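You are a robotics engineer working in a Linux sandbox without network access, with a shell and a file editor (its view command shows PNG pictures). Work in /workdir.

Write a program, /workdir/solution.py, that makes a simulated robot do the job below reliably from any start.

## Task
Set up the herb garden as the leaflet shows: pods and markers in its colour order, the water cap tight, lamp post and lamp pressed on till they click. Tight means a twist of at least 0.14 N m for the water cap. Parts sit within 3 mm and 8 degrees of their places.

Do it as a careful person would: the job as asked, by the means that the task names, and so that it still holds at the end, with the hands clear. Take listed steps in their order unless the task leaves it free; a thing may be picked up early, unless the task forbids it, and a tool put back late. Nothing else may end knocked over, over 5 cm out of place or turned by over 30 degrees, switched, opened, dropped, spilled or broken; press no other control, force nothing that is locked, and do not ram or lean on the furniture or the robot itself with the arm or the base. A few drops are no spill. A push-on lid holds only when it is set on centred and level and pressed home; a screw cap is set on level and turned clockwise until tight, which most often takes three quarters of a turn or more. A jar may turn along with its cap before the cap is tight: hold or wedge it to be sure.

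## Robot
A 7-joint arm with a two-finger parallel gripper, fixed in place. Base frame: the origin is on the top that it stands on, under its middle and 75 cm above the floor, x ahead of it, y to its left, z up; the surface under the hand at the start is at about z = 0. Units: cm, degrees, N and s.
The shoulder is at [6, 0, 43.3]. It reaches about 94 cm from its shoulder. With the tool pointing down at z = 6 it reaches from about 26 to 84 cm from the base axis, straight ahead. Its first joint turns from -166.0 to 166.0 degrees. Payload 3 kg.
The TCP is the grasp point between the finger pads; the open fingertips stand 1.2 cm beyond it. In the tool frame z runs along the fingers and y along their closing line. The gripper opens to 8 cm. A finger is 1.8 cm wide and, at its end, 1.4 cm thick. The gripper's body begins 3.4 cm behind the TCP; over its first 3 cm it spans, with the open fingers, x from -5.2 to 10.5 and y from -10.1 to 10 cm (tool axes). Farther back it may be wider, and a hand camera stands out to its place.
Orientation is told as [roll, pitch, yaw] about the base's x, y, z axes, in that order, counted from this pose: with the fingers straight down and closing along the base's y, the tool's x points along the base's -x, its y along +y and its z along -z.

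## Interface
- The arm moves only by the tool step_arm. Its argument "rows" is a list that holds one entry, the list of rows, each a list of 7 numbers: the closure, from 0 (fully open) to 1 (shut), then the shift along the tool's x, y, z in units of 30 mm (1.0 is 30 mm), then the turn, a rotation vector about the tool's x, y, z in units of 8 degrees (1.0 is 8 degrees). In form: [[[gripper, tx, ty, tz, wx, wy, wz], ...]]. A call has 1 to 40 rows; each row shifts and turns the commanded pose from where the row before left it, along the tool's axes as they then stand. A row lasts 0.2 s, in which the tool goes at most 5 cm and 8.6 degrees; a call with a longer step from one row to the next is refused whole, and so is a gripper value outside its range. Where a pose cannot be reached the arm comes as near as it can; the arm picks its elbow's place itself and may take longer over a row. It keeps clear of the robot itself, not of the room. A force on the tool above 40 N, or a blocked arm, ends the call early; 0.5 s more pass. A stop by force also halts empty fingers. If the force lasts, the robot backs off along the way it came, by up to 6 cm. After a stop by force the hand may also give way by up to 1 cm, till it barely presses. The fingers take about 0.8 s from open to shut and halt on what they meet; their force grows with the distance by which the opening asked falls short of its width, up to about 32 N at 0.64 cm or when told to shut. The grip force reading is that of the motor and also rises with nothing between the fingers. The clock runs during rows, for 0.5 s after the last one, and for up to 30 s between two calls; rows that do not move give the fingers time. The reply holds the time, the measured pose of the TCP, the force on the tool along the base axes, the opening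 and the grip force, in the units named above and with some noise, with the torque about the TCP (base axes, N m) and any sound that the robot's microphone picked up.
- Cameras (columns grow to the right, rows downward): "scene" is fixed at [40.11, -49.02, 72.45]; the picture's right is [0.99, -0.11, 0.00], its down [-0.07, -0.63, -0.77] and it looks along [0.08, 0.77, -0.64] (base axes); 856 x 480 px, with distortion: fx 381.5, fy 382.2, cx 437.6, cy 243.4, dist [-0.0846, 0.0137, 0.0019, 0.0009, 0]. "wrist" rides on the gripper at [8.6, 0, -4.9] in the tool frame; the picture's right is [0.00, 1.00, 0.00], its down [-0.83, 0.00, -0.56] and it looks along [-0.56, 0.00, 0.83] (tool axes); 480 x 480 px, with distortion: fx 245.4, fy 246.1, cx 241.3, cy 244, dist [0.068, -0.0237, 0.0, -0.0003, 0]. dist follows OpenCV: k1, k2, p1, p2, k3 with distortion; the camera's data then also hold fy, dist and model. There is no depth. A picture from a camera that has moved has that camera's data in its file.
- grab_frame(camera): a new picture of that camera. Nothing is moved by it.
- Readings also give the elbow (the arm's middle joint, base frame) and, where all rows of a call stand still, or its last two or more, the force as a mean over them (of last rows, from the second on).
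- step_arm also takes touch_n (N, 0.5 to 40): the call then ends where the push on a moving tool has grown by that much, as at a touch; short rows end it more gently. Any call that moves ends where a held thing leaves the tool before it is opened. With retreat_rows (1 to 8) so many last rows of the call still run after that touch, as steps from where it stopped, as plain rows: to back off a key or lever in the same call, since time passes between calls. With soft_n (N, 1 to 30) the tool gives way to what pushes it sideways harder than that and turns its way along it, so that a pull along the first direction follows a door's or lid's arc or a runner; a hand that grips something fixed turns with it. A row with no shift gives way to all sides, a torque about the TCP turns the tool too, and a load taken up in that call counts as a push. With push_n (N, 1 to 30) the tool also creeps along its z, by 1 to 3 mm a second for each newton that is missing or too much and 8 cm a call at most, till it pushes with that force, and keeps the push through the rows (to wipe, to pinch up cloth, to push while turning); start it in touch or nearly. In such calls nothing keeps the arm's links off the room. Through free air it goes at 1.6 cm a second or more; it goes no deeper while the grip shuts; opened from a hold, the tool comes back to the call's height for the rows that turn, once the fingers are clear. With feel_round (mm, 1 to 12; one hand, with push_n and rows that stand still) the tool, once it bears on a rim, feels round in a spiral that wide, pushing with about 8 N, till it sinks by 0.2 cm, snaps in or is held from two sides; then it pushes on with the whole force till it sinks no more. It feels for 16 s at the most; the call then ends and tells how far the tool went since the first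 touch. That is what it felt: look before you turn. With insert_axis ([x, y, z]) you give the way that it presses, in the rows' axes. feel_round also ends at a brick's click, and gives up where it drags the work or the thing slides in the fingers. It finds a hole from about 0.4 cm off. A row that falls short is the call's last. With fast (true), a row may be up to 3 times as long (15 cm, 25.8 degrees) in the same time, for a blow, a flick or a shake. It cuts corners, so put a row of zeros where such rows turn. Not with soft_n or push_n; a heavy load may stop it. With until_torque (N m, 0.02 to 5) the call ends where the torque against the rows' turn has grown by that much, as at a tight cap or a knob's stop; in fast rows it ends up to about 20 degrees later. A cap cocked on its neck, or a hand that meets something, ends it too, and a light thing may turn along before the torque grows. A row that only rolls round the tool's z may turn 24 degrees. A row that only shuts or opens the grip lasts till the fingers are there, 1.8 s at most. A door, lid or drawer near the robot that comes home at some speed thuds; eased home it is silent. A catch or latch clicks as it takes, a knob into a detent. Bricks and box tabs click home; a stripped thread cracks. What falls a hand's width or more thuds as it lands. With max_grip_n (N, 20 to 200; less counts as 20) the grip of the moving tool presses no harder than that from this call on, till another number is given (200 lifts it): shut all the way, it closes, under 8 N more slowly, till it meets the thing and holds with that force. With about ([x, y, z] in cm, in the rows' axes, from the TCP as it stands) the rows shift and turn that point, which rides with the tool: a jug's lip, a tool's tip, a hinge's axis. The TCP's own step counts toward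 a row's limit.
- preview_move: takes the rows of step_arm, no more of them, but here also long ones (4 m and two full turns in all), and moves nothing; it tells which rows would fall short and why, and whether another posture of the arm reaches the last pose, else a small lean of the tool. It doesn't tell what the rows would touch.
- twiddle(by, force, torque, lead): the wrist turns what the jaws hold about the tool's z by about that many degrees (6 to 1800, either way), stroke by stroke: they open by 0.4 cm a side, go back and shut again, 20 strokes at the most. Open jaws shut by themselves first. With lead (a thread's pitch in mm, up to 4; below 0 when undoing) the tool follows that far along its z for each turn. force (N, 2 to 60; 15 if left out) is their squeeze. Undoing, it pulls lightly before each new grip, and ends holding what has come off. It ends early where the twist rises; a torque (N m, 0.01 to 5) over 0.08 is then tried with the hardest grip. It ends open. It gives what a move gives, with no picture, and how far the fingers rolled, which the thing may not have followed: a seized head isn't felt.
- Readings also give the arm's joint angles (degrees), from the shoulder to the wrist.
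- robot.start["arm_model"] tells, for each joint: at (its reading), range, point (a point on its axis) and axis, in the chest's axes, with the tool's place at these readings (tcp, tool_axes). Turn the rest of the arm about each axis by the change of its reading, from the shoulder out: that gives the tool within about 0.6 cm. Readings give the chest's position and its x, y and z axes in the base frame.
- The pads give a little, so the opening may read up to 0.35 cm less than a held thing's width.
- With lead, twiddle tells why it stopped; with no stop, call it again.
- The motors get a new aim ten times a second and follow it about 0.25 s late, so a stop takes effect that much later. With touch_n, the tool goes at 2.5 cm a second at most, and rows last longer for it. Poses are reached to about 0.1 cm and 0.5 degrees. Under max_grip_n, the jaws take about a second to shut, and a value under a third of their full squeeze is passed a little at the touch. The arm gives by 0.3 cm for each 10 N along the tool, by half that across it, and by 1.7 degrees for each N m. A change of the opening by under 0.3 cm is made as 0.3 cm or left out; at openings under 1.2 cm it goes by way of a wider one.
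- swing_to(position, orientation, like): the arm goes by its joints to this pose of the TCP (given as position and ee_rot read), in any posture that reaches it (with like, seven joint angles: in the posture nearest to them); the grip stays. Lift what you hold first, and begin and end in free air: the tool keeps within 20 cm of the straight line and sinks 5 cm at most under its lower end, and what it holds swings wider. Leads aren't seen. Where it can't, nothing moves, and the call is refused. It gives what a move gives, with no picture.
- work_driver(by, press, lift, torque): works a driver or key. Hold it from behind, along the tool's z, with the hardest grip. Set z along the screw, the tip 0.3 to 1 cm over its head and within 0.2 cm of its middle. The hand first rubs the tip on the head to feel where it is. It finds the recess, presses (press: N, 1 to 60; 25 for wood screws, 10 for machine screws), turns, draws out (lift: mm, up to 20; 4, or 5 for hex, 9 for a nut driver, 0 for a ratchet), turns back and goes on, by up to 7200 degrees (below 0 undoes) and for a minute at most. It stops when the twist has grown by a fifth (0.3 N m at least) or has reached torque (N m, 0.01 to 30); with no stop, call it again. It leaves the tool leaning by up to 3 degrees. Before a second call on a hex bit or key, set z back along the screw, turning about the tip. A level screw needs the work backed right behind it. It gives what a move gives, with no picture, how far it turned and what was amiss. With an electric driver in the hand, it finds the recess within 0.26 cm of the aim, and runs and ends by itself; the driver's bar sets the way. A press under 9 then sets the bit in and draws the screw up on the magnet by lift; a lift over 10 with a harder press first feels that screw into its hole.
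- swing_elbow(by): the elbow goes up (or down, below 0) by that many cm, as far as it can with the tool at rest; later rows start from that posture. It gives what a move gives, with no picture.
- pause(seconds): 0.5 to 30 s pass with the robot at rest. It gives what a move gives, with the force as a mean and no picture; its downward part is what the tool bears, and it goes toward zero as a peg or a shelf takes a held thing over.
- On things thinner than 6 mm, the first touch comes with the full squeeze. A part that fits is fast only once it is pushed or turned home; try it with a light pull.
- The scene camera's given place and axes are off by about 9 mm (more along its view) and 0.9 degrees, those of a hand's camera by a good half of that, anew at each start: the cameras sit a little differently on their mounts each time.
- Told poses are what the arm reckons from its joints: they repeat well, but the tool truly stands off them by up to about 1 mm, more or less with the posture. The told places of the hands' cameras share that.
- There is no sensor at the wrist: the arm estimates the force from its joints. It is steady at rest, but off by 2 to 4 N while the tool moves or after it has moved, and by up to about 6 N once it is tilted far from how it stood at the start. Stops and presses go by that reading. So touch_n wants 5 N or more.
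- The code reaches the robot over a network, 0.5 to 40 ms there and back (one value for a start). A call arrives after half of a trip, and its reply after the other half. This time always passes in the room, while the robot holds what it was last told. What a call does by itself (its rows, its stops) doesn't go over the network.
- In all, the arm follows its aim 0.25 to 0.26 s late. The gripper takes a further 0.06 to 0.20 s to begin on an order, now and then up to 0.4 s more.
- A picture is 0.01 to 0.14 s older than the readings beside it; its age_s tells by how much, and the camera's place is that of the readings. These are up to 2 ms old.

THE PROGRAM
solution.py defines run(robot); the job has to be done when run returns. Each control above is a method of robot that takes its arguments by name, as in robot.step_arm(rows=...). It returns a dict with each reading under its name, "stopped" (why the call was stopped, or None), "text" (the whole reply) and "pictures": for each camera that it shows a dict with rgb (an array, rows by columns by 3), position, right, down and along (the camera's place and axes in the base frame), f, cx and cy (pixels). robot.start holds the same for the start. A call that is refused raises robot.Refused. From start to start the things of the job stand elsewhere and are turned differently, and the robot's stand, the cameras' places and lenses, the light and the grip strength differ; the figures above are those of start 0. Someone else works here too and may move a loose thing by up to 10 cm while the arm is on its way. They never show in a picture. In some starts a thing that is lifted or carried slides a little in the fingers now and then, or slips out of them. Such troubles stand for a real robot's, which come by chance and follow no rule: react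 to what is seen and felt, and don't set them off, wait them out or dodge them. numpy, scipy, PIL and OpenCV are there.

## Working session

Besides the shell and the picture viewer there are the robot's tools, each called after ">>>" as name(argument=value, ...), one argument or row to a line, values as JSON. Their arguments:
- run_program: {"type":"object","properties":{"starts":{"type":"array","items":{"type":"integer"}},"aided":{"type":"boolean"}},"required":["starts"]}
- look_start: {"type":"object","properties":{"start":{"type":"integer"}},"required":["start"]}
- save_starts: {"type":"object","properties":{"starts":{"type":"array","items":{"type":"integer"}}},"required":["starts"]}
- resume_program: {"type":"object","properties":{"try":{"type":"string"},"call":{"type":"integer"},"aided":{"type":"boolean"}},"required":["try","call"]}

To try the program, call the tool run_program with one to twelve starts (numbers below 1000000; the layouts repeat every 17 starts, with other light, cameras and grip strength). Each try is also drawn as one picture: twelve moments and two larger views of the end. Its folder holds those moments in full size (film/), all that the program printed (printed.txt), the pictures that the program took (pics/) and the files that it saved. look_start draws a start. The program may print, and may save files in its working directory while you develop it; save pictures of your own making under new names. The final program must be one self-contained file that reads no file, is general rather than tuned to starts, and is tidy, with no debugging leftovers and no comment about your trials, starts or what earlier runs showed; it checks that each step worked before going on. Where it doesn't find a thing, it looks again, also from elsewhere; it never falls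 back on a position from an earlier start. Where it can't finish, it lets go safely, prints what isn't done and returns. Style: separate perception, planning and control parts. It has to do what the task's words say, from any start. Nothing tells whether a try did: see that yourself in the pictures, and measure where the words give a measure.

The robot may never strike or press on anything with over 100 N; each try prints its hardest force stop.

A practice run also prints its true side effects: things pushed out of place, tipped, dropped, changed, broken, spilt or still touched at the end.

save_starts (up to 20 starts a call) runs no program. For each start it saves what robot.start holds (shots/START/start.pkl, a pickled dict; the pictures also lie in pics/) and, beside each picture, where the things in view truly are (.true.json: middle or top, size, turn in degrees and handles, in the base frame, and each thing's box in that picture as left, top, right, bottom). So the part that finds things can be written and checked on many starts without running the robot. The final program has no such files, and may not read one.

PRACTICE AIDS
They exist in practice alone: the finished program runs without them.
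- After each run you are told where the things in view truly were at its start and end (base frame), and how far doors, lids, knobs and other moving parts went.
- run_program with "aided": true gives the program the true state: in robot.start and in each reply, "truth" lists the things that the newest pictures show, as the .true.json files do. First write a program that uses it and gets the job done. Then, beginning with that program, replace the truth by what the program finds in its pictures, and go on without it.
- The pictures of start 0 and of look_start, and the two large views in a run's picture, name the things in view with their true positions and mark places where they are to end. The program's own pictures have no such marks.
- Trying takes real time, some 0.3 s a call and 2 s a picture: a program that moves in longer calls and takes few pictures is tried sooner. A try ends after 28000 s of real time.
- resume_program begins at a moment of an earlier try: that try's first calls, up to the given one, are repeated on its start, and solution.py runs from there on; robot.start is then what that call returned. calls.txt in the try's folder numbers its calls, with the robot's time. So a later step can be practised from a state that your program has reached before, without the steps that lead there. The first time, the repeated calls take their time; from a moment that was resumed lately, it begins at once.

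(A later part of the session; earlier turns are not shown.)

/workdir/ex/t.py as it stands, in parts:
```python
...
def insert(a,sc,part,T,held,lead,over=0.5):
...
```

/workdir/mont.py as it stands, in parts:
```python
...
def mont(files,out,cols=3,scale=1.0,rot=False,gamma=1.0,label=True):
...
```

>>> run_program(
  starts=[0,4,13,14,9,10,15,1,3,22,24,33],
  aided=true,
)

```text
start 0: the program ran to its end; ended at 21 s after 22 calls; force stops 0; side effects: none; picture: runs/021_start0/film.png
truly, at the start (base frame, cm): net pot middle [25.4, 48.7, 4.1], turned 117.0 degrees; seed pod middle [17.6, 34.5, 4.6], turned -75.0 degrees; pod dome middle [32.6, -8.0, 3.4], turned 73.0 degrees; herb marker middle [18.0, -5.8, 3.4], turned -90.0 degrees; net pot middle [6.6, 42.5, 2.4], turned 102.0 degrees; seed pod middle [26.2, 41.3, 4.6], turned 55.0 degrees; pod dome middle [31.7, -22.2, 3.4], turned 171.0 degrees; herb marker middle [18.0, 4.2, 3.4], turned -90.0 degrees; net pot middle [39.5, 49.2, 4.1], turned -90.0 degrees; seed pod middle [10.1, 33.0, 3.4], turned 128.0 degrees; pod dome middle [39.5, -9.6, 3.4], turned -90.0 degrees; herb marker middle [18.0, -10.8, 3.4], turned -90.0 degrees; net pot middle [35.4, 40.8, 4.1], turned -115.0 degrees; seed pod middle [26.5, 28.6, 4.6], turned 96.0 degrees; pod dome middle [41.1, -18.0, 3.4], turned -90.0 degrees; herb marker middle [18.0, -0.8, 3.4], turned -90.0 degrees
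truly, at the end (base frame, cm): net pot middle [25.4, 48.7, 4.1], turned 117.0 degrees; seed pod middle [17.6, 34.5, 4.6], turned -75.0 degrees; pod dome middle [32.6, -8.0, 3.4], turned 73.0 degrees; herb marker middle [18.0, -5.8, 3.4], turned -90.0 degrees; net pot middle [6.6, 42.5, 2.4], turned 102.0 degrees; seed pod middle [26.2, 41.3, 4.6], turned 55.0 degrees; pod dome middle [31.7, -22.2, 3.4], turned 171.0 degrees; herb marker middle [18.0, 4.2, 3.4], turned -90.0 degrees; net pot middle [39.5, 49.2, 4.1], turned -90.0 degrees; seed pod middle [10.1, 33.0, 3.4], turned 128.0 degrees; pod dome middle [39.5, -9.6, 3.4], turned -90.0 degrees; herb marker middle [18.0, -10.8, 3.4], turned -90.0 degrees; net pot middle [35.4, 40.8, 4.1], turned -115.0 degrees; seed pod middle [26.5, 28.6, 4.6], turned 96.0 degrees; pod dome middle [41.1, -18.0, 3.4], turned -90.0 degrees; herb marker middle [18.0, -0.8, 3.4], turned -90.0 degrees

start 4: the program ran to its end; ended at 24 s after 23 calls; force stops 0; side effects: none; picture: runs/021_start4/film.png
truly, at the start (base frame, cm): net pot middle [31.0, 54.2, 4.1], turned -90.0 degrees; seed pod middle [9.6, 34.9, 3.4], turned -124.0 degrees; pod dome middle [31.7, -8.4, 3.4], turned -102.0 degrees; herb marker middle [18.0, -0.8, 3.4], turned -90.0 degrees; net pot middle [14.6, 50.7, 4.1], turned 93.0 degrees; seed pod middle [17.7, 37.8, 4.6], turned 147.0 degrees; pod dome middle [31.6, -16.8, 3.4], turned 117.0 degrees; herb marker middle [18.0, 9.2, 3.4], turned -90.0 degrees; net pot middle [39.5, 54.2, 4.1], turned -90.0 degrees; seed pod middle [26.8, 45.1, 4.6], turned -44.0 degrees; pod dome middle [39.6, -6.0, 3.4], turned -143.0 degrees; herb marker middle [18.0, -5.8, 3.4], turned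 -90.0 degrees; net pot middle [36.4, 47.2, 4.1], turned -80.0 degrees; seed pod middle [11.1, 41.8, 3.4], turned -10.0 degrees; pod dome middle [35.4, -20.2, 2.2], turned -6.0 degrees; herb marker middle [18.0, 4.2, 3.4], turned -90.0 degrees
truly, at the end (base frame, cm): net pot middle [31.0, 54.2, 4.1], turned -90.0 degrees; seed pod middle [9.6, 34.9, 3.4], turned -124.0 degrees; pod dome middle [31.7, -8.4, 3.4], turned -102.0 degrees; herb marker middle [18.0, -0.8, 3.4], turned -90.0 degrees; net pot middle [14.6, 50.7, 4.1], turned 93.0 degrees; seed pod middle [17.7, 37.8, 4.6], turned 147.0 degrees; pod dome middle [31.6, -16.8, 3.4], turned 117.0 degrees; herb marker middle [18.0, 9.2, 3.4], turned -90.0 degrees; net pot middle [39.5, 54.2, 4.1], turned -90.0 degrees; seed pod middle [26.8, 45.1, 4.6], turned -44.0 degrees; pod dome middle [39.6, -6.0, 3.4], turned -143.0 degrees; herb marker middle [18.0, -5.8, 3.4], turned -90.0 degrees; net pot middle [36.4, 47.2, 4.1], turned -80.0 degrees; seed pod middle [11.1, 41.8, 3.4], turned -10.0 degrees; pod dome middle [35.4, -20.2, 2.2], turned -6.0 degrees; herb marker middle [18.0, 4.2, 3.4], turned -90.0 degrees

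start 13: the program ran to its end; ended at 23 s after 22 calls; force stops 0; side effects: none; picture: runs/021_start13/film.png
truly, at the start (base frame, cm): net pot middle [31.0, 54.2, 4.1], turned -90.0 degrees; seed pod middle [30.6, 47.2, 4.6], turned -1.0 degrees; pod dome middle [31.0, -4.6, 3.4], turned -90.0 degrees; net pot middle [11.0, 48.8, 2.9], turned -40.0 degrees; seed pod middle [7.1, 36.1, 1.6], turned -89.0 degrees; pod dome middle [36.9, -12.9, 3.4], turned -135.0 degrees; net pot middle [39.5, 54.2, 4.1], turned -90.0 degrees; seed pod middle [21.5, 47.9, 4.6], turned -141.0 degrees; pod dome middle [37.9, -4.6, 3.4], turned -13.0 degrees; net pot middle [39.5, 46.0, 4.1], turned -90.0 degrees; seed pod middle [23.3, 38.2, 4.6], turned -72.0 degrees; pod dome middle [47.9, -11.9, 3.4], turned -176.0 degrees; float gauge middle [22.5, -12.8, 6.2], turned -90.0 degrees; water cap middle [17.5, 16.2, 2.2], turned -90.0 degrees; lamp post middle [17.5, 24.7, 9.6], turned -90.0 degrees; lamp bar middle [24.5, 13.7, 2.6], turned -90.0 degrees
truly, at the end (base frame, cm): net pot middle [31.0, 54.2, 4.1], turned -90.0 degrees; seed pod middle [30.6, 47.2, 4.6], turned -1.0 degrees; pod dome middle [31.0, -4.6, 3.4], turned -90.0 degrees; herb marker middle [18.0, -0.8, 3.4], turned -90.0 degrees; net pot middle [11.0, 48.8, 2.9], turned -40.0 degrees; seed pod middle [7.1, 36.1, 1.6], turned -89.0 degrees; pod dome middle [36.9, -12.9, 3.4], turned -135.0 degrees; net pot middle [39.5, 54.2, 4.1], turned -90.0 degrees; seed pod middle [21.5, 47.9, 4.6], turned -141.0 degrees; pod dome middle [37.9, -4.6, 3.4], turned -13.0 degrees; herb marker middle [18.0, -5.8, 3.4], turned -90.0 degrees; net pot middle [39.5, 46.0, 4.1], turned -90.0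 degrees; seed pod middle [23.3, 38.2, 4.6], turned -72.0 degrees; pod dome middle [47.9, -11.9, 3.4], turned -176.0 degrees; herb marker middle [18.0, 4.2, 3.4], turned -90.0 degrees; float gauge middle [22.5, -12.8, 6.2], turned -90.0 degrees

start 14: the program ran to its end; ended at 28 s after 27 calls; force stops 0; side effects: none; picture: runs/021_start14/film.png
truly, at the start (base frame, cm): net pot middle [7.0, 40.5, 2.4], turned 104.0 degrees; seed pod middle [9.6, 28.2, 3.4], turned 151.0 degrees; pod dome middle [30.7, -7.5, 3.4], turned -168.0 degrees; herb marker middle [18.0, -5.8, 3.4], turned -90.0 degrees; net pot middle [30.8, 44.4, 4.1], turned 157.0 degrees; seed pod middle [21.5, 36.1, 4.6], turned -5.0 degrees; pod dome middle [29.2, -19.9, 3.4], turned 106.0 degrees; herb marker middle [18.0, 4.2, 3.4], turned -90.0 degrees; net pot middle [41.3, 48.3, 4.1], turned 171.0 degrees; seed pod middle [13.9, 48.9, 4.6], turned 152.0 degrees; pod dome middle [37.9, -14.6, 3.4], turned 38.0 degrees; herb marker middle [18.0, -10.8, 3.4], turned -90.0 degrees; net pot middle [39.5, 41.0, 4.1], turned -90.0 degrees; seed pod middle [13.9, 34.5, 4.6], turned -171.0 degrees; pod dome middle [42.6, -25.0, 2.2], turned 3.0 degrees; herb marker middle [18.0, -0.8, 3.4], turned -90.0 degrees
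truly, at the end (base frame, cm): net pot middle [7.0, 40.5, 2.4], turned 104.0 degrees; seed pod middle [9.6, 28.2, 3.4], turned 151.0 degrees; pod dome middle [30.7, -7.5, 3.4], turned -168.0 degrees; herb marker middle [18.0, -5.8, 3.4], turned -90.0 degrees; net pot middle [30.8, 44.4, 4.1], turned 157.0 degrees; seed pod middle [21.5, 36.1, 4.6], turned -5.0 degrees; pod dome middle [29.2, -19.9, 3.4], turned 106.0 degrees; herb marker middle [18.0, 4.2, 3.4], turned -90.0 degrees; net pot middle [41.3, 48.3, 4.1], turned 171.0 degrees; seed pod middle [13.9, 48.9, 4.6], turned 152.0 degrees; pod dome middle [37.9, -14.6, 3.4], turned 38.0 degrees; herb marker middle [18.0, -10.8, 3.4], turned -90.0 degrees; net pot middle [39.5, 41.0, 4.1], turned -90.0 degrees; seed pod middle [13.9, 34.5, 4.6], turned -171.0 degrees; pod dome middle [42.6, -25.0, 2.2], turned 3.0 degrees; herb marker middle [18.0, -0.8, 3.4], turned -90.0 degrees

start 9: the program ran to its end; ended at 20 s after 22 calls; force stops 0; side effects: none; picture: runs/021_start9/film.png
truly, at the start (base frame, cm): net pot middle [9.9, 39.3, 2.4], turned 129.0 degrees; seed pod middle [9.3, 30.1, 3.4], turned 83.0 degrees; pod dome middle [26.5, -10.4, 3.4], turned -64.0 degrees; herb marker middle [18.0, -5.8, 3.4], turned -90.0 degrees; net pot middle [29.7, 48.0, 4.1], turned -60.0 degrees; seed pod middle [18.3, 32.7, 4.6], turned -143.0 degrees; pod dome middle [28.8, -17.8, 3.4], turned -120.0 degrees; herb marker middle [18.0, 4.2, 3.4], turned -90.0 degrees; net pot middle [37.3, 49.1, 4.1], turned 89.0 degrees; seed pod middle [25.6, 28.8, 4.6], turned -5.0 degrees; pod dome middle [39.9, -7.2, 3.4], turned 77.0 degrees; herb marker middle [18.0, -10.8, 3.4], turned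 -90.0 degrees; net pot middle [31.6, 39.9, 4.1], turned 11.0 degrees; seed pod middle [15.3, 42.2, 4.6], turned 51.0 degrees; pod dome middle [44.2, -20.0, 3.4], turned 19.0 degrees; herb marker middle [18.0, -0.8, 3.4], turned -90.0 degrees
truly, at the end (base frame, cm): net pot middle [9.9, 39.3, 2.4], turned 129.0 degrees; seed pod middle [9.3, 30.1, 3.4], turned 83.0 degrees; pod dome middle [26.5, -10.4, 3.4], turned -64.0 degrees; herb marker middle [18.0, -5.8, 3.4], turned -90.0 degrees; net pot middle [29.7, 48.0, 4.1], turned -60.0 degrees; seed pod middle [18.3, 32.7, 4.6], turned -143.0 degrees; pod dome middle [28.8, -17.8, 3.4], turned -120.0 degrees; herb marker middle [18.0, 4.2, 3.4], turned -90.0 degrees; net pot middle [37.3, 49.1, 4.1], turned 89.0 degrees; seed pod middle [25.6, 28.8, 4.6], turned -5.0 degrees; pod dome middle [39.9, -7.2, 3.4], turned 77.0 degrees; herb marker middle [18.0, -10.8, 3.4], turned -90.0 degrees; net pot middle [31.6, 39.9, 4.1], turned 11.0 degrees; seed pod middle [15.3, 42.2, 4.6], turned 51.0 degrees; pod dome middle [44.2, -20.0, 3.4], turned 19.0 degrees; herb marker middle [18.0, -0.8, 3.4], turned -90.0 degrees

start 10: the program ran to its end; ended at 21 s after 22 calls; force stops 0; side effects: none; picture: runs/021_start10/film.png
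truly, at the start (base frame, cm): net pot middle [22.3, 48.7, 4.1], turned -13.0 degrees; seed pod middle [10.4, 31.6, 3.4], turned 144.0 degrees; pod dome middle [25.0, -13.3, 3.4], turned 85.0 degrees; herb marker middle [18.0, -5.8, 3.4], turned -90.0 degrees; net pot middle [6.2, 42.1, 2.3], turned -77.0 degrees; seed pod middle [32.2, 43.0, 4.6], turned 128.0 degrees; pod dome middle [36.4, -17.3, 3.4], turned 139.0 degrees; herb marker middle [18.0, 4.2, 3.4], turned -90.0 degrees; net pot middle [39.5, 49.2, 4.1], turned -90.0 degrees; seed pod middle [25.8, 33.3, 4.6], turned 104.0 degrees; pod dome middle [39.5, -9.6, 3.4], turned -90.0 degrees; herb marker middle [18.0, -10.8, 3.4], turned -90.0 degrees; net pot middle [39.5, 41.0, 4.1], turned -90.0 degrees; seed pod middle [23.3, 41.1, 4.6], turned -4.0 degrees; pod dome middle [44.6, -18.8, 3.4], turned -111.0 degrees; herb marker middle [18.0, -0.8, 3.4], turned -90.0 degrees
truly, at the end (base frame, cm): net pot middle [22.3, 48.7, 4.1], turned -13.0 degrees; seed pod middle [10.4, 31.6, 3.4], turned 144.0 degrees; pod dome middle [25.0, -13.3, 3.4], turned 85.0 degrees; herb marker middle [18.0, -5.8, 3.4], turned -90.0 degrees; net pot middle [6.2, 42.1, 2.3], turned -77.0 degrees; seed pod middle [32.2, 43.0, 4.6], turned 128.0 degrees; pod dome middle [36.4, -17.3, 3.4], turned 139.0 degrees; herb marker middle [18.0, 4.2, 3.4], turned -90.0 degrees; net pot middle [39.5, 49.2, 4.1], turned -90.0 degrees; seed pod middle [25.8, 33.3, 4.6], turned 104.0 degrees; pod dome middle [39.5, -9.6, 3.4], turned -90.0 degrees; herb marker middle [18.0, -10.8, 3.4], turned -90.0 degrees; net pot middle [39.5, 41.0, 4.1], turned -90.0 degrees; seed pod middle [23.3, 41.1, 4.6], turned -4.0 degrees; pod dome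 middle [44.6, -18.8, 3.4], turned -111.0 degrees; herb marker middle [18.0, -0.8, 3.4], turned -90.0 degrees

start 15: the program ran to its end; ended at 21 s after 22 calls; force stops 0; side effects: none; picture: runs/021_start15/film.png
truly, at the start (base frame, cm): net pot middle [31.0, 49.2, 4.1], turned -90.0 degrees; seed pod middle [16.8, 30.9, 4.6], turned -29.0 degrees; pod dome middle [32.1, -14.1, 3.4], turned -97.0 degrees; herb marker middle [18.0, -5.8, 3.4], turned -90.0 degrees; net pot middle [6.0, 41.7, 2.4], turned 88.0 degrees; seed pod middle [28.5, 42.4, 4.6], turned -1.0 degrees; pod dome middle [35.4, -20.3, 3.4], turned 174.0 degrees; herb marker middle [18.0, 4.2, 3.4], turned -90.0 degrees; net pot middle [39.5, 49.2, 4.1], turned -90.0 degrees; seed pod middle [33.9, 40.5, 4.6], turned 86.0 degrees; pod dome middle [39.5, -9.6, 3.4], turned -90.0 degrees; herb marker middle [18.0, -10.8, 3.4], turned -90.0 degrees; net pot middle [7.7, 31.5, 2.9], turned 52.0 degrees; seed pod middle [18.0, 36.8, 4.6], turned -180.0 degrees; pod dome middle [49.0, -19.5, 3.4], turned 156.0 degrees; herb marker middle [18.0, -0.8, 3.4], turned -90.0 degrees
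truly, at the end (base frame, cm): net pot middle [31.0, 49.2, 4.1], turned -90.0 degrees; seed pod middle [16.8, 30.9, 4.6], turned -29.0 degrees; pod dome middle [32.1, -14.1, 3.4], turned -97.0 degrees; herb marker middle [18.0, -5.8, 3.4], turned -90.0 degrees; net pot middle [6.0, 41.7, 2.4], turned 88.0 degrees; seed pod middle [28.5, 42.4, 4.6], turned -1.0 degrees; pod dome middle [35.4, -20.3, 3.4], turned 174.0 degrees; herb marker middle [18.0, 4.2, 3.4], turned -90.0 degrees; net pot middle [39.5, 49.2, 4.1], turned -90.0 degrees; seed pod middle [33.9, 40.5, 4.6], turned 86.0 degrees; pod dome middle [39.5, -9.6, 3.4], turned -90.0 degrees; herb marker middle [18.0, -10.8, 3.4], turned -90.0 degrees; net pot middle [7.7, 31.5, 2.9], turned 52.0 degrees; seed pod middle [18.0, 36.8, 4.6], turned -180.0 degrees; pod dome middle [49.0, -19.5, 3.4], turned 156.0 degrees; herb marker middle [18.0, -0.8, 3.4], turned -90.0 degrees

start 1: the program ran to its end; ended at 18 s after 18 calls; force stops 0; side effects: none; picture: runs/021_start1/film.png
truly, at the start (base frame, cm): net pot middle [29.5, 42.5, 4.1], turned 151.0 degrees; seed pod middle [11.2, 45.9, 3.4], turned 143.0 degrees; pod dome middle [31.0, -9.6, 3.4], turned -90.0 degrees; herb marker middle [18.0, -5.8, 3.4], turned -90.0 degrees; net pot middle [14.0, 36.9, 4.1], turned -12.0 degrees; seed pod middle [22.8, 35.4, 4.6], turned -156.0 degrees; pod dome middle [29.3, -17.3, 3.4], turned 35.0 degrees; herb marker middle [18.0, 4.2, 3.4], turned -90.0 degrees; net pot middle [41.3, 49.2, 4.1], turned -94.0 degrees; seed pod middle [8.2, 29.7, 3.4], turned -51.0 degrees; pod dome middle [38.9, -14.6, 3.4], turned 138.0 degrees; net pot middle [18.4, 45.2, 4.1], turned 90.0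 degrees; seed pod middle [26.6, 27.7, 4.6], turned 169.0 degrees; pod dome middle [46.5, -16.5, 3.4], turned -10.0 degrees; herb marker middle [18.0, -0.8, 3.4], turned -90.0 degrees; float gauge middle [22.5, -17.8, 6.2], turned -90.0 degrees
truly, at the end (base frame, cm): net pot middle [29.5, 42.5, 4.1], turned 151.0 degrees; seed pod middle [11.2, 45.9, 3.4], turned 143.0 degrees; pod dome middle [31.0, -9.6, 3.4], turned -90.0 degrees; herb marker middle [18.0, -5.8, 3.4], turned -90.0 degrees; net pot middle [14.0, 36.9, 4.1], turned -12.0 degrees; seed pod middle [22.8, 35.4, 4.6], turned -156.0 degrees; pod dome middle [29.3, -17.3, 3.4], turned 35.0 degrees; herb marker middle [18.0, 4.2, 3.4], turned -90.0 degrees; net pot middle [41.3, 49.2, 4.1], turned -94.0 degrees; seed pod middle [8.2, 29.7, 3.4], turned -51.0 degrees; pod dome middle [38.9, -14.6, 3.4], turned 138.0 degrees; net pot middle [18.4, 45.2, 4.1], turned 90.0 degrees; seed pod middle [26.6, 27.7, 4.6], turned 169.0 degrees; pod dome middle [46.5, -16.5, 3.4], turned -10.0 degrees; herb marker middle [18.0, -0.8, 3.4], turned -90.0 degrees; water cap middle [17.5, 11.2, 2.2], turned -90.0 degrees

start 3: the program ran to its end; ended at 17 s after 18 calls; force stops 0; side effects: none; picture: runs/021_start3/film.png
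truly, at the start (base frame, cm): net pot middle [9.7, 33.0, 2.9], turned -71.0 degrees; seed pod middle [26.2, 27.3, 4.6], turned -154.0 degrees; pod dome middle [29.1, -10.5, 3.4], turned -47.0 degrees; herb marker middle [18.0, -5.8, 3.4], turned -90.0 degrees; net pot middle [29.0, 49.0, 4.1], turned -67.0 degrees; seed pod middle [17.5, 49.5, 4.6], turned -9.0 degrees; pod dome middle [31.0, -17.8, 3.4], turned -90.0 degrees; herb marker middle [18.0, 4.2, 3.4], turned -90.0 degrees; net pot middle [39.5, 49.2, 4.1], turned -90.0 degrees; seed pod middle [14.9, 40.7, 4.6], turned -65.0 degrees; pod dome middle [39.5, -9.6, 3.4], turned -90.0 degrees; herb marker middle [18.0, -10.8, 3.4], turned -90.0 degrees; net pot middle [27.9, 40.2, 4.1], turned 47.0 degrees; seed pod middle [36.4, 40.7, 4.6], turned 31.0 degrees; pod dome middle [48.7, -14.4, 3.4], turned 21.0 degrees; herb marker middle [18.0, -0.8, 3.4], turned -90.0 degrees
truly, at the end (base frame, cm): net pot middle [9.7, 33.0, 2.9], turned -71.0 degrees; seed pod middle [26.2, 27.3, 4.6], turned -154.0 degrees; pod dome middle [29.1, -10.5, 3.4], turned -47.0 degrees; herb marker middle [18.0, -5.8, 3.4], turned -90.0 degrees; net pot middle [29.0, 49.0, 4.1], turned -67.0 degrees; seed pod middle [17.5, 49.5, 4.6], turned -9.0 degrees; pod dome middle [31.0, -17.8, 3.4], turned -90.0 degrees; herb marker middle [18.0, 4.2, 3.4], turned -90.0 degrees; net pot middle [39.5, 49.2, 4.1], turned -90.0 degrees; seed pod middle [14.9, 40.7, 4.6], turned -65.0 degrees; pod dome middle [39.5, -9.6, 3.4], turned -90.0 degrees; herb marker middle [18.0, -10.8, 3.4], turned -90.0 degrees; net pot middle [27.9, 40.2, 4.1], turned 47.0 degrees; seed pod middle [36.4, 40.7, 4.6], turned 31.0 degrees; pod dome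 middle [48.7, -14.4, 3.4], turned 21.0 degrees; herb marker middle [18.0, -0.8, 3.4], turned -90.0 degrees

start 22: the program ran to its end; ended at 18 s after 18 calls; force stops 0; side effects: none; picture: runs/021_start22/film.png
truly, at the start (base frame, cm): net pot middle [31.0, 54.2, 4.1], turned -90.0 degrees; seed pod middle [17.5, 41.2, 4.6], turned 98.0 degrees; pod dome middle [31.0, -4.6, 3.4], turned -90.0 degrees; herb marker middle [18.0, -0.8, 3.4], turned -90.0 degrees; net pot middle [10.9, 47.3, 2.9], turned -118.0 degrees; seed pod middle [30.5, 45.3, 4.6], turned 71.0 degrees; pod dome middle [30.8, -15.3, 3.4], turned 5.0 degrees; herb marker middle [18.0, 9.2, 3.4], turned -90.0 degrees; net pot middle [39.1, 51.2, 4.1], turned -112.0 degrees; seed pod middle [36.1, 43.7, 4.6], turned -81.0 degrees; pod dome middle [38.0, -5.4, 3.4], turned -170.0 degrees; herb marker middle [18.0, -5.8, 3.4], turned -90.0 degrees; net pot middle [24.0, 43.2, 4.1], turned -165.0 degrees; seed pod middle [22.2, 32.2, 4.6], turned 44.0 degrees; pod dome middle [44.2, -15.7, 3.4], turned 8.0 degrees; herb marker middle [18.0, 4.2, 3.4], turned -90.0 degrees
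truly, at the end (base frame, cm): net pot middle [31.0, 54.2, 4.1], turned -90.0 degrees; seed pod middle [17.5, 41.2, 4.6], turned 98.0 degrees; pod dome middle [31.0, -4.6, 3.4], turned -90.0 degrees; herb marker middle [18.0, -0.8, 3.4], turned -90.0 degrees; net pot middle [10.9, 47.3, 2.9], turned -118.0 degrees; seed pod middle [30.5, 45.3, 4.6], turned 71.0 degrees; pod dome middle [30.8, -15.3, 3.4], turned 5.0 degrees; herb marker middle [18.0, 9.2, 3.4], turned -90.0 degrees; net pot middle [39.1, 51.2, 4.1], turned -112.0 degrees; seed pod middle [36.1, 43.7, 4.6], turned -81.0 degrees; pod dome middle [38.0, -5.4, 3.4], turned -170.0 degrees; herb marker middle [18.0, -5.8, 3.4], turned -90.0 degrees; net pot middle [24.0, 43.2, 4.1], turned -165.0 degrees; seed pod middle [22.2, 32.2, 4.6], turned 44.0 degrees; pod dome middle [44.2, -15.7, 3.4], turned 8.0 degrees; herb marker middle [18.0, 4.2, 3.4], turned -90.0 degrees

start 24: the program ran to its end; ended at 19 s after 18 calls; force stops 0; side effects: none; picture: runs/021_start24/film.png
truly, at the start (base frame, cm): net pot middle [31.0, 49.2, 4.1], turned -90.0 degrees; seed pod middle [13.5, 28.8, 4.6], turned -57.0 degrees; pod dome middle [27.6, -11.2, 3.4], turned -25.0 degrees; herb marker middle [18.0, -5.8, 3.4], turned -90.0 degrees; net pot middle [31.0, 41.0, 4.1], turned -90.0 degrees; seed pod middle [19.4, 35.4, 4.6], turned -4.0 degrees; pod dome middle [29.4, -21.1, 3.4], turned -38.0 degrees; herb marker middle [18.0, 4.2, 3.4], turned -90.0 degrees; net pot middle [10.7, 36.9, 2.9], turned 110.0 degrees; seed pod middle [16.1, 46.0, 4.6], turned -67.0 degrees; pod dome middle [39.5, -9.6, 3.4], turned -90.0 degrees; herb marker middle [18.0, -10.8, 3.4], turned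 -90.0 degrees; net pot middle [39.5, 41.0, 4.1], turned -90.0 degrees; seed pod middle [10.8, 48.1, 3.4], turned 6.0 degrees; pod dome middle [44.3, -19.8, 3.4], turned 115.0 degrees; herb marker middle [18.0, -0.8, 3.4], turned -90.0 degrees
truly, at the end (base frame, cm): net pot middle [31.0, 49.2, 4.1], turned -90.0 degrees; seed pod middle [13.5, 28.8, 4.6], turned -57.0 degrees; net pot middle [31.0, 41.0, 4.1], turned -90.0 degrees; seed pod middle [19.4, 35.4, 4.6], turned -4.0 degrees; net pot middle [10.7, 36.9, 2.9], turned 110.0 degrees; seed pod middle [16.1, 46.0, 4.6], turned -67.0 degrees; net pot middle [39.5, 41.0, 4.1], turned -90.0 degrees; seed pod middle [10.8, 48.1, 3.4], turned 6.0 degrees; lamp post middle [17.5, 19.7, 9.6], turned -90.0 degrees; lamp bar middle [24.5, 8.7, 2.6], turned -90.0 degrees; herb trough middle [36.2, 15.7, 5.7], turned -90.0 degrees; leaflet middle [54.7, 15.7, 14.5], turned -90.0 degrees; herb garden board middle [39.0, 15.7, 1.8], turned -90.0 degrees; red tea towel middle [22.1, 77.4, 3.2], its own corners [[17.4, 90.4, 0.1], [20.3, 74.5, 0.1], [26.9, 72.1, 0.7], [23.8, 84.0, 6.5]], 14% lying open

start 33: the program ran to its end; ended at 19 s after 18 calls; force stops 0; side effects: none; picture: runs/021_start33/film.png
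truly, at the start (base frame, cm): net pot middle [31.0, 49.2, 4.1], turned -90.0 degrees; seed pod middle [24.4, 46.7, 4.6], turned 171.0 degrees; pod dome middle [28.0, -10.3, 3.4], turned 95.0 degrees; herb marker middle [18.0, -5.8, 3.4], turned -90.0 degrees; net pot middle [31.0, 41.0, 4.1], turned -90.0 degrees; seed pod middle [19.8, 36.2, 4.6], turned 98.0 degrees; pod dome middle [31.0, -17.8, 3.4], turned -90.0 degrees; herb marker middle [18.0, 4.2, 3.4], turned -90.0 degrees; net pot middle [39.5, 49.2, 4.1], turned -90.0 degrees; seed pod middle [15.6, 47.9, 4.6], turned -77.0 degrees; pod dome middle [39.5, -9.6, 3.4], turned -90.0 degrees; herb marker middle [18.0, -10.8, 3.4], turned -90.0 degrees; net pot middle [39.5, 41.0, 4.1], turned -90.0 degrees; seed pod middle [9.1, 40.6, 3.4], turned -169.0 degrees; pod dome middle [39.5, -17.8, 3.4], turned -90.0 degrees; herb marker middle [18.0, -0.8, 3.4], turned -90.0 degrees
truly, at the end (base frame, cm): net pot middle [31.0, 49.2, 4.1], turned -90.0 degrees; seed pod middle [24.4, 46.7, 4.6], turned 171.0 degrees; pod dome middle [28.0, -10.3, 3.4], turned 95.0 degrees; herb marker middle [18.0, -5.8, 3.4], turned -90.0 degrees; net pot middle [31.0, 41.0, 4.1], turned -90.0 degrees; seed pod middle [19.8, 36.2, 4.6], turned 98.0 degrees; pod dome middle [31.0, -17.8, 3.4], turned -90.0 degrees; herb marker middle [18.0, 4.2, 3.4], turned -90.0 degrees; net pot middle [39.5, 49.2, 4.1], turned -90.0 degrees; seed pod middle [15.6, 47.9, 4.6], turned -77.0 degrees; pod dome middle [39.5, -9.6, 3.4], turned -90.0 degrees; herb marker middle [18.0, -10.8, 3.4], turned -90.0 degrees; net pot middle [39.5, 41.0, 4.1], turned -90.0 degrees; seed pod middle [9.1, 40.6, 3.4], turned -169.0 degrees; pod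 dome middle [39.5, -17.8, 3.4], turned -90.0 degrees; herb marker middle [18.0, -0.8, 3.4], turned -90.0 degrees
```

```bash
cd /workdir; python3 - <<'E'
import sys,pickle,cv2,numpy as np,glob
sys.path.insert(0,'.')
from mont import mont
ims=[]
for i,d in enumerate(sorted(glob.glob('runs/021_*'))):
    L=pickle.load(open(d+'/log.pkl','rb'))
    im=cv2.resize(L[[1,8,3,7][i%4]]['pic']['rgb'][...,::-1],None,fx=.82,fy=.82,interpolation=cv2.INTER_AREA); cv2.putText(im,d[9:],(3,13),0,0.45,(0,255,255),1); ims.append(im)
mont(ims,'tmp/m.png',4)
E
```

```text
(no output)
```

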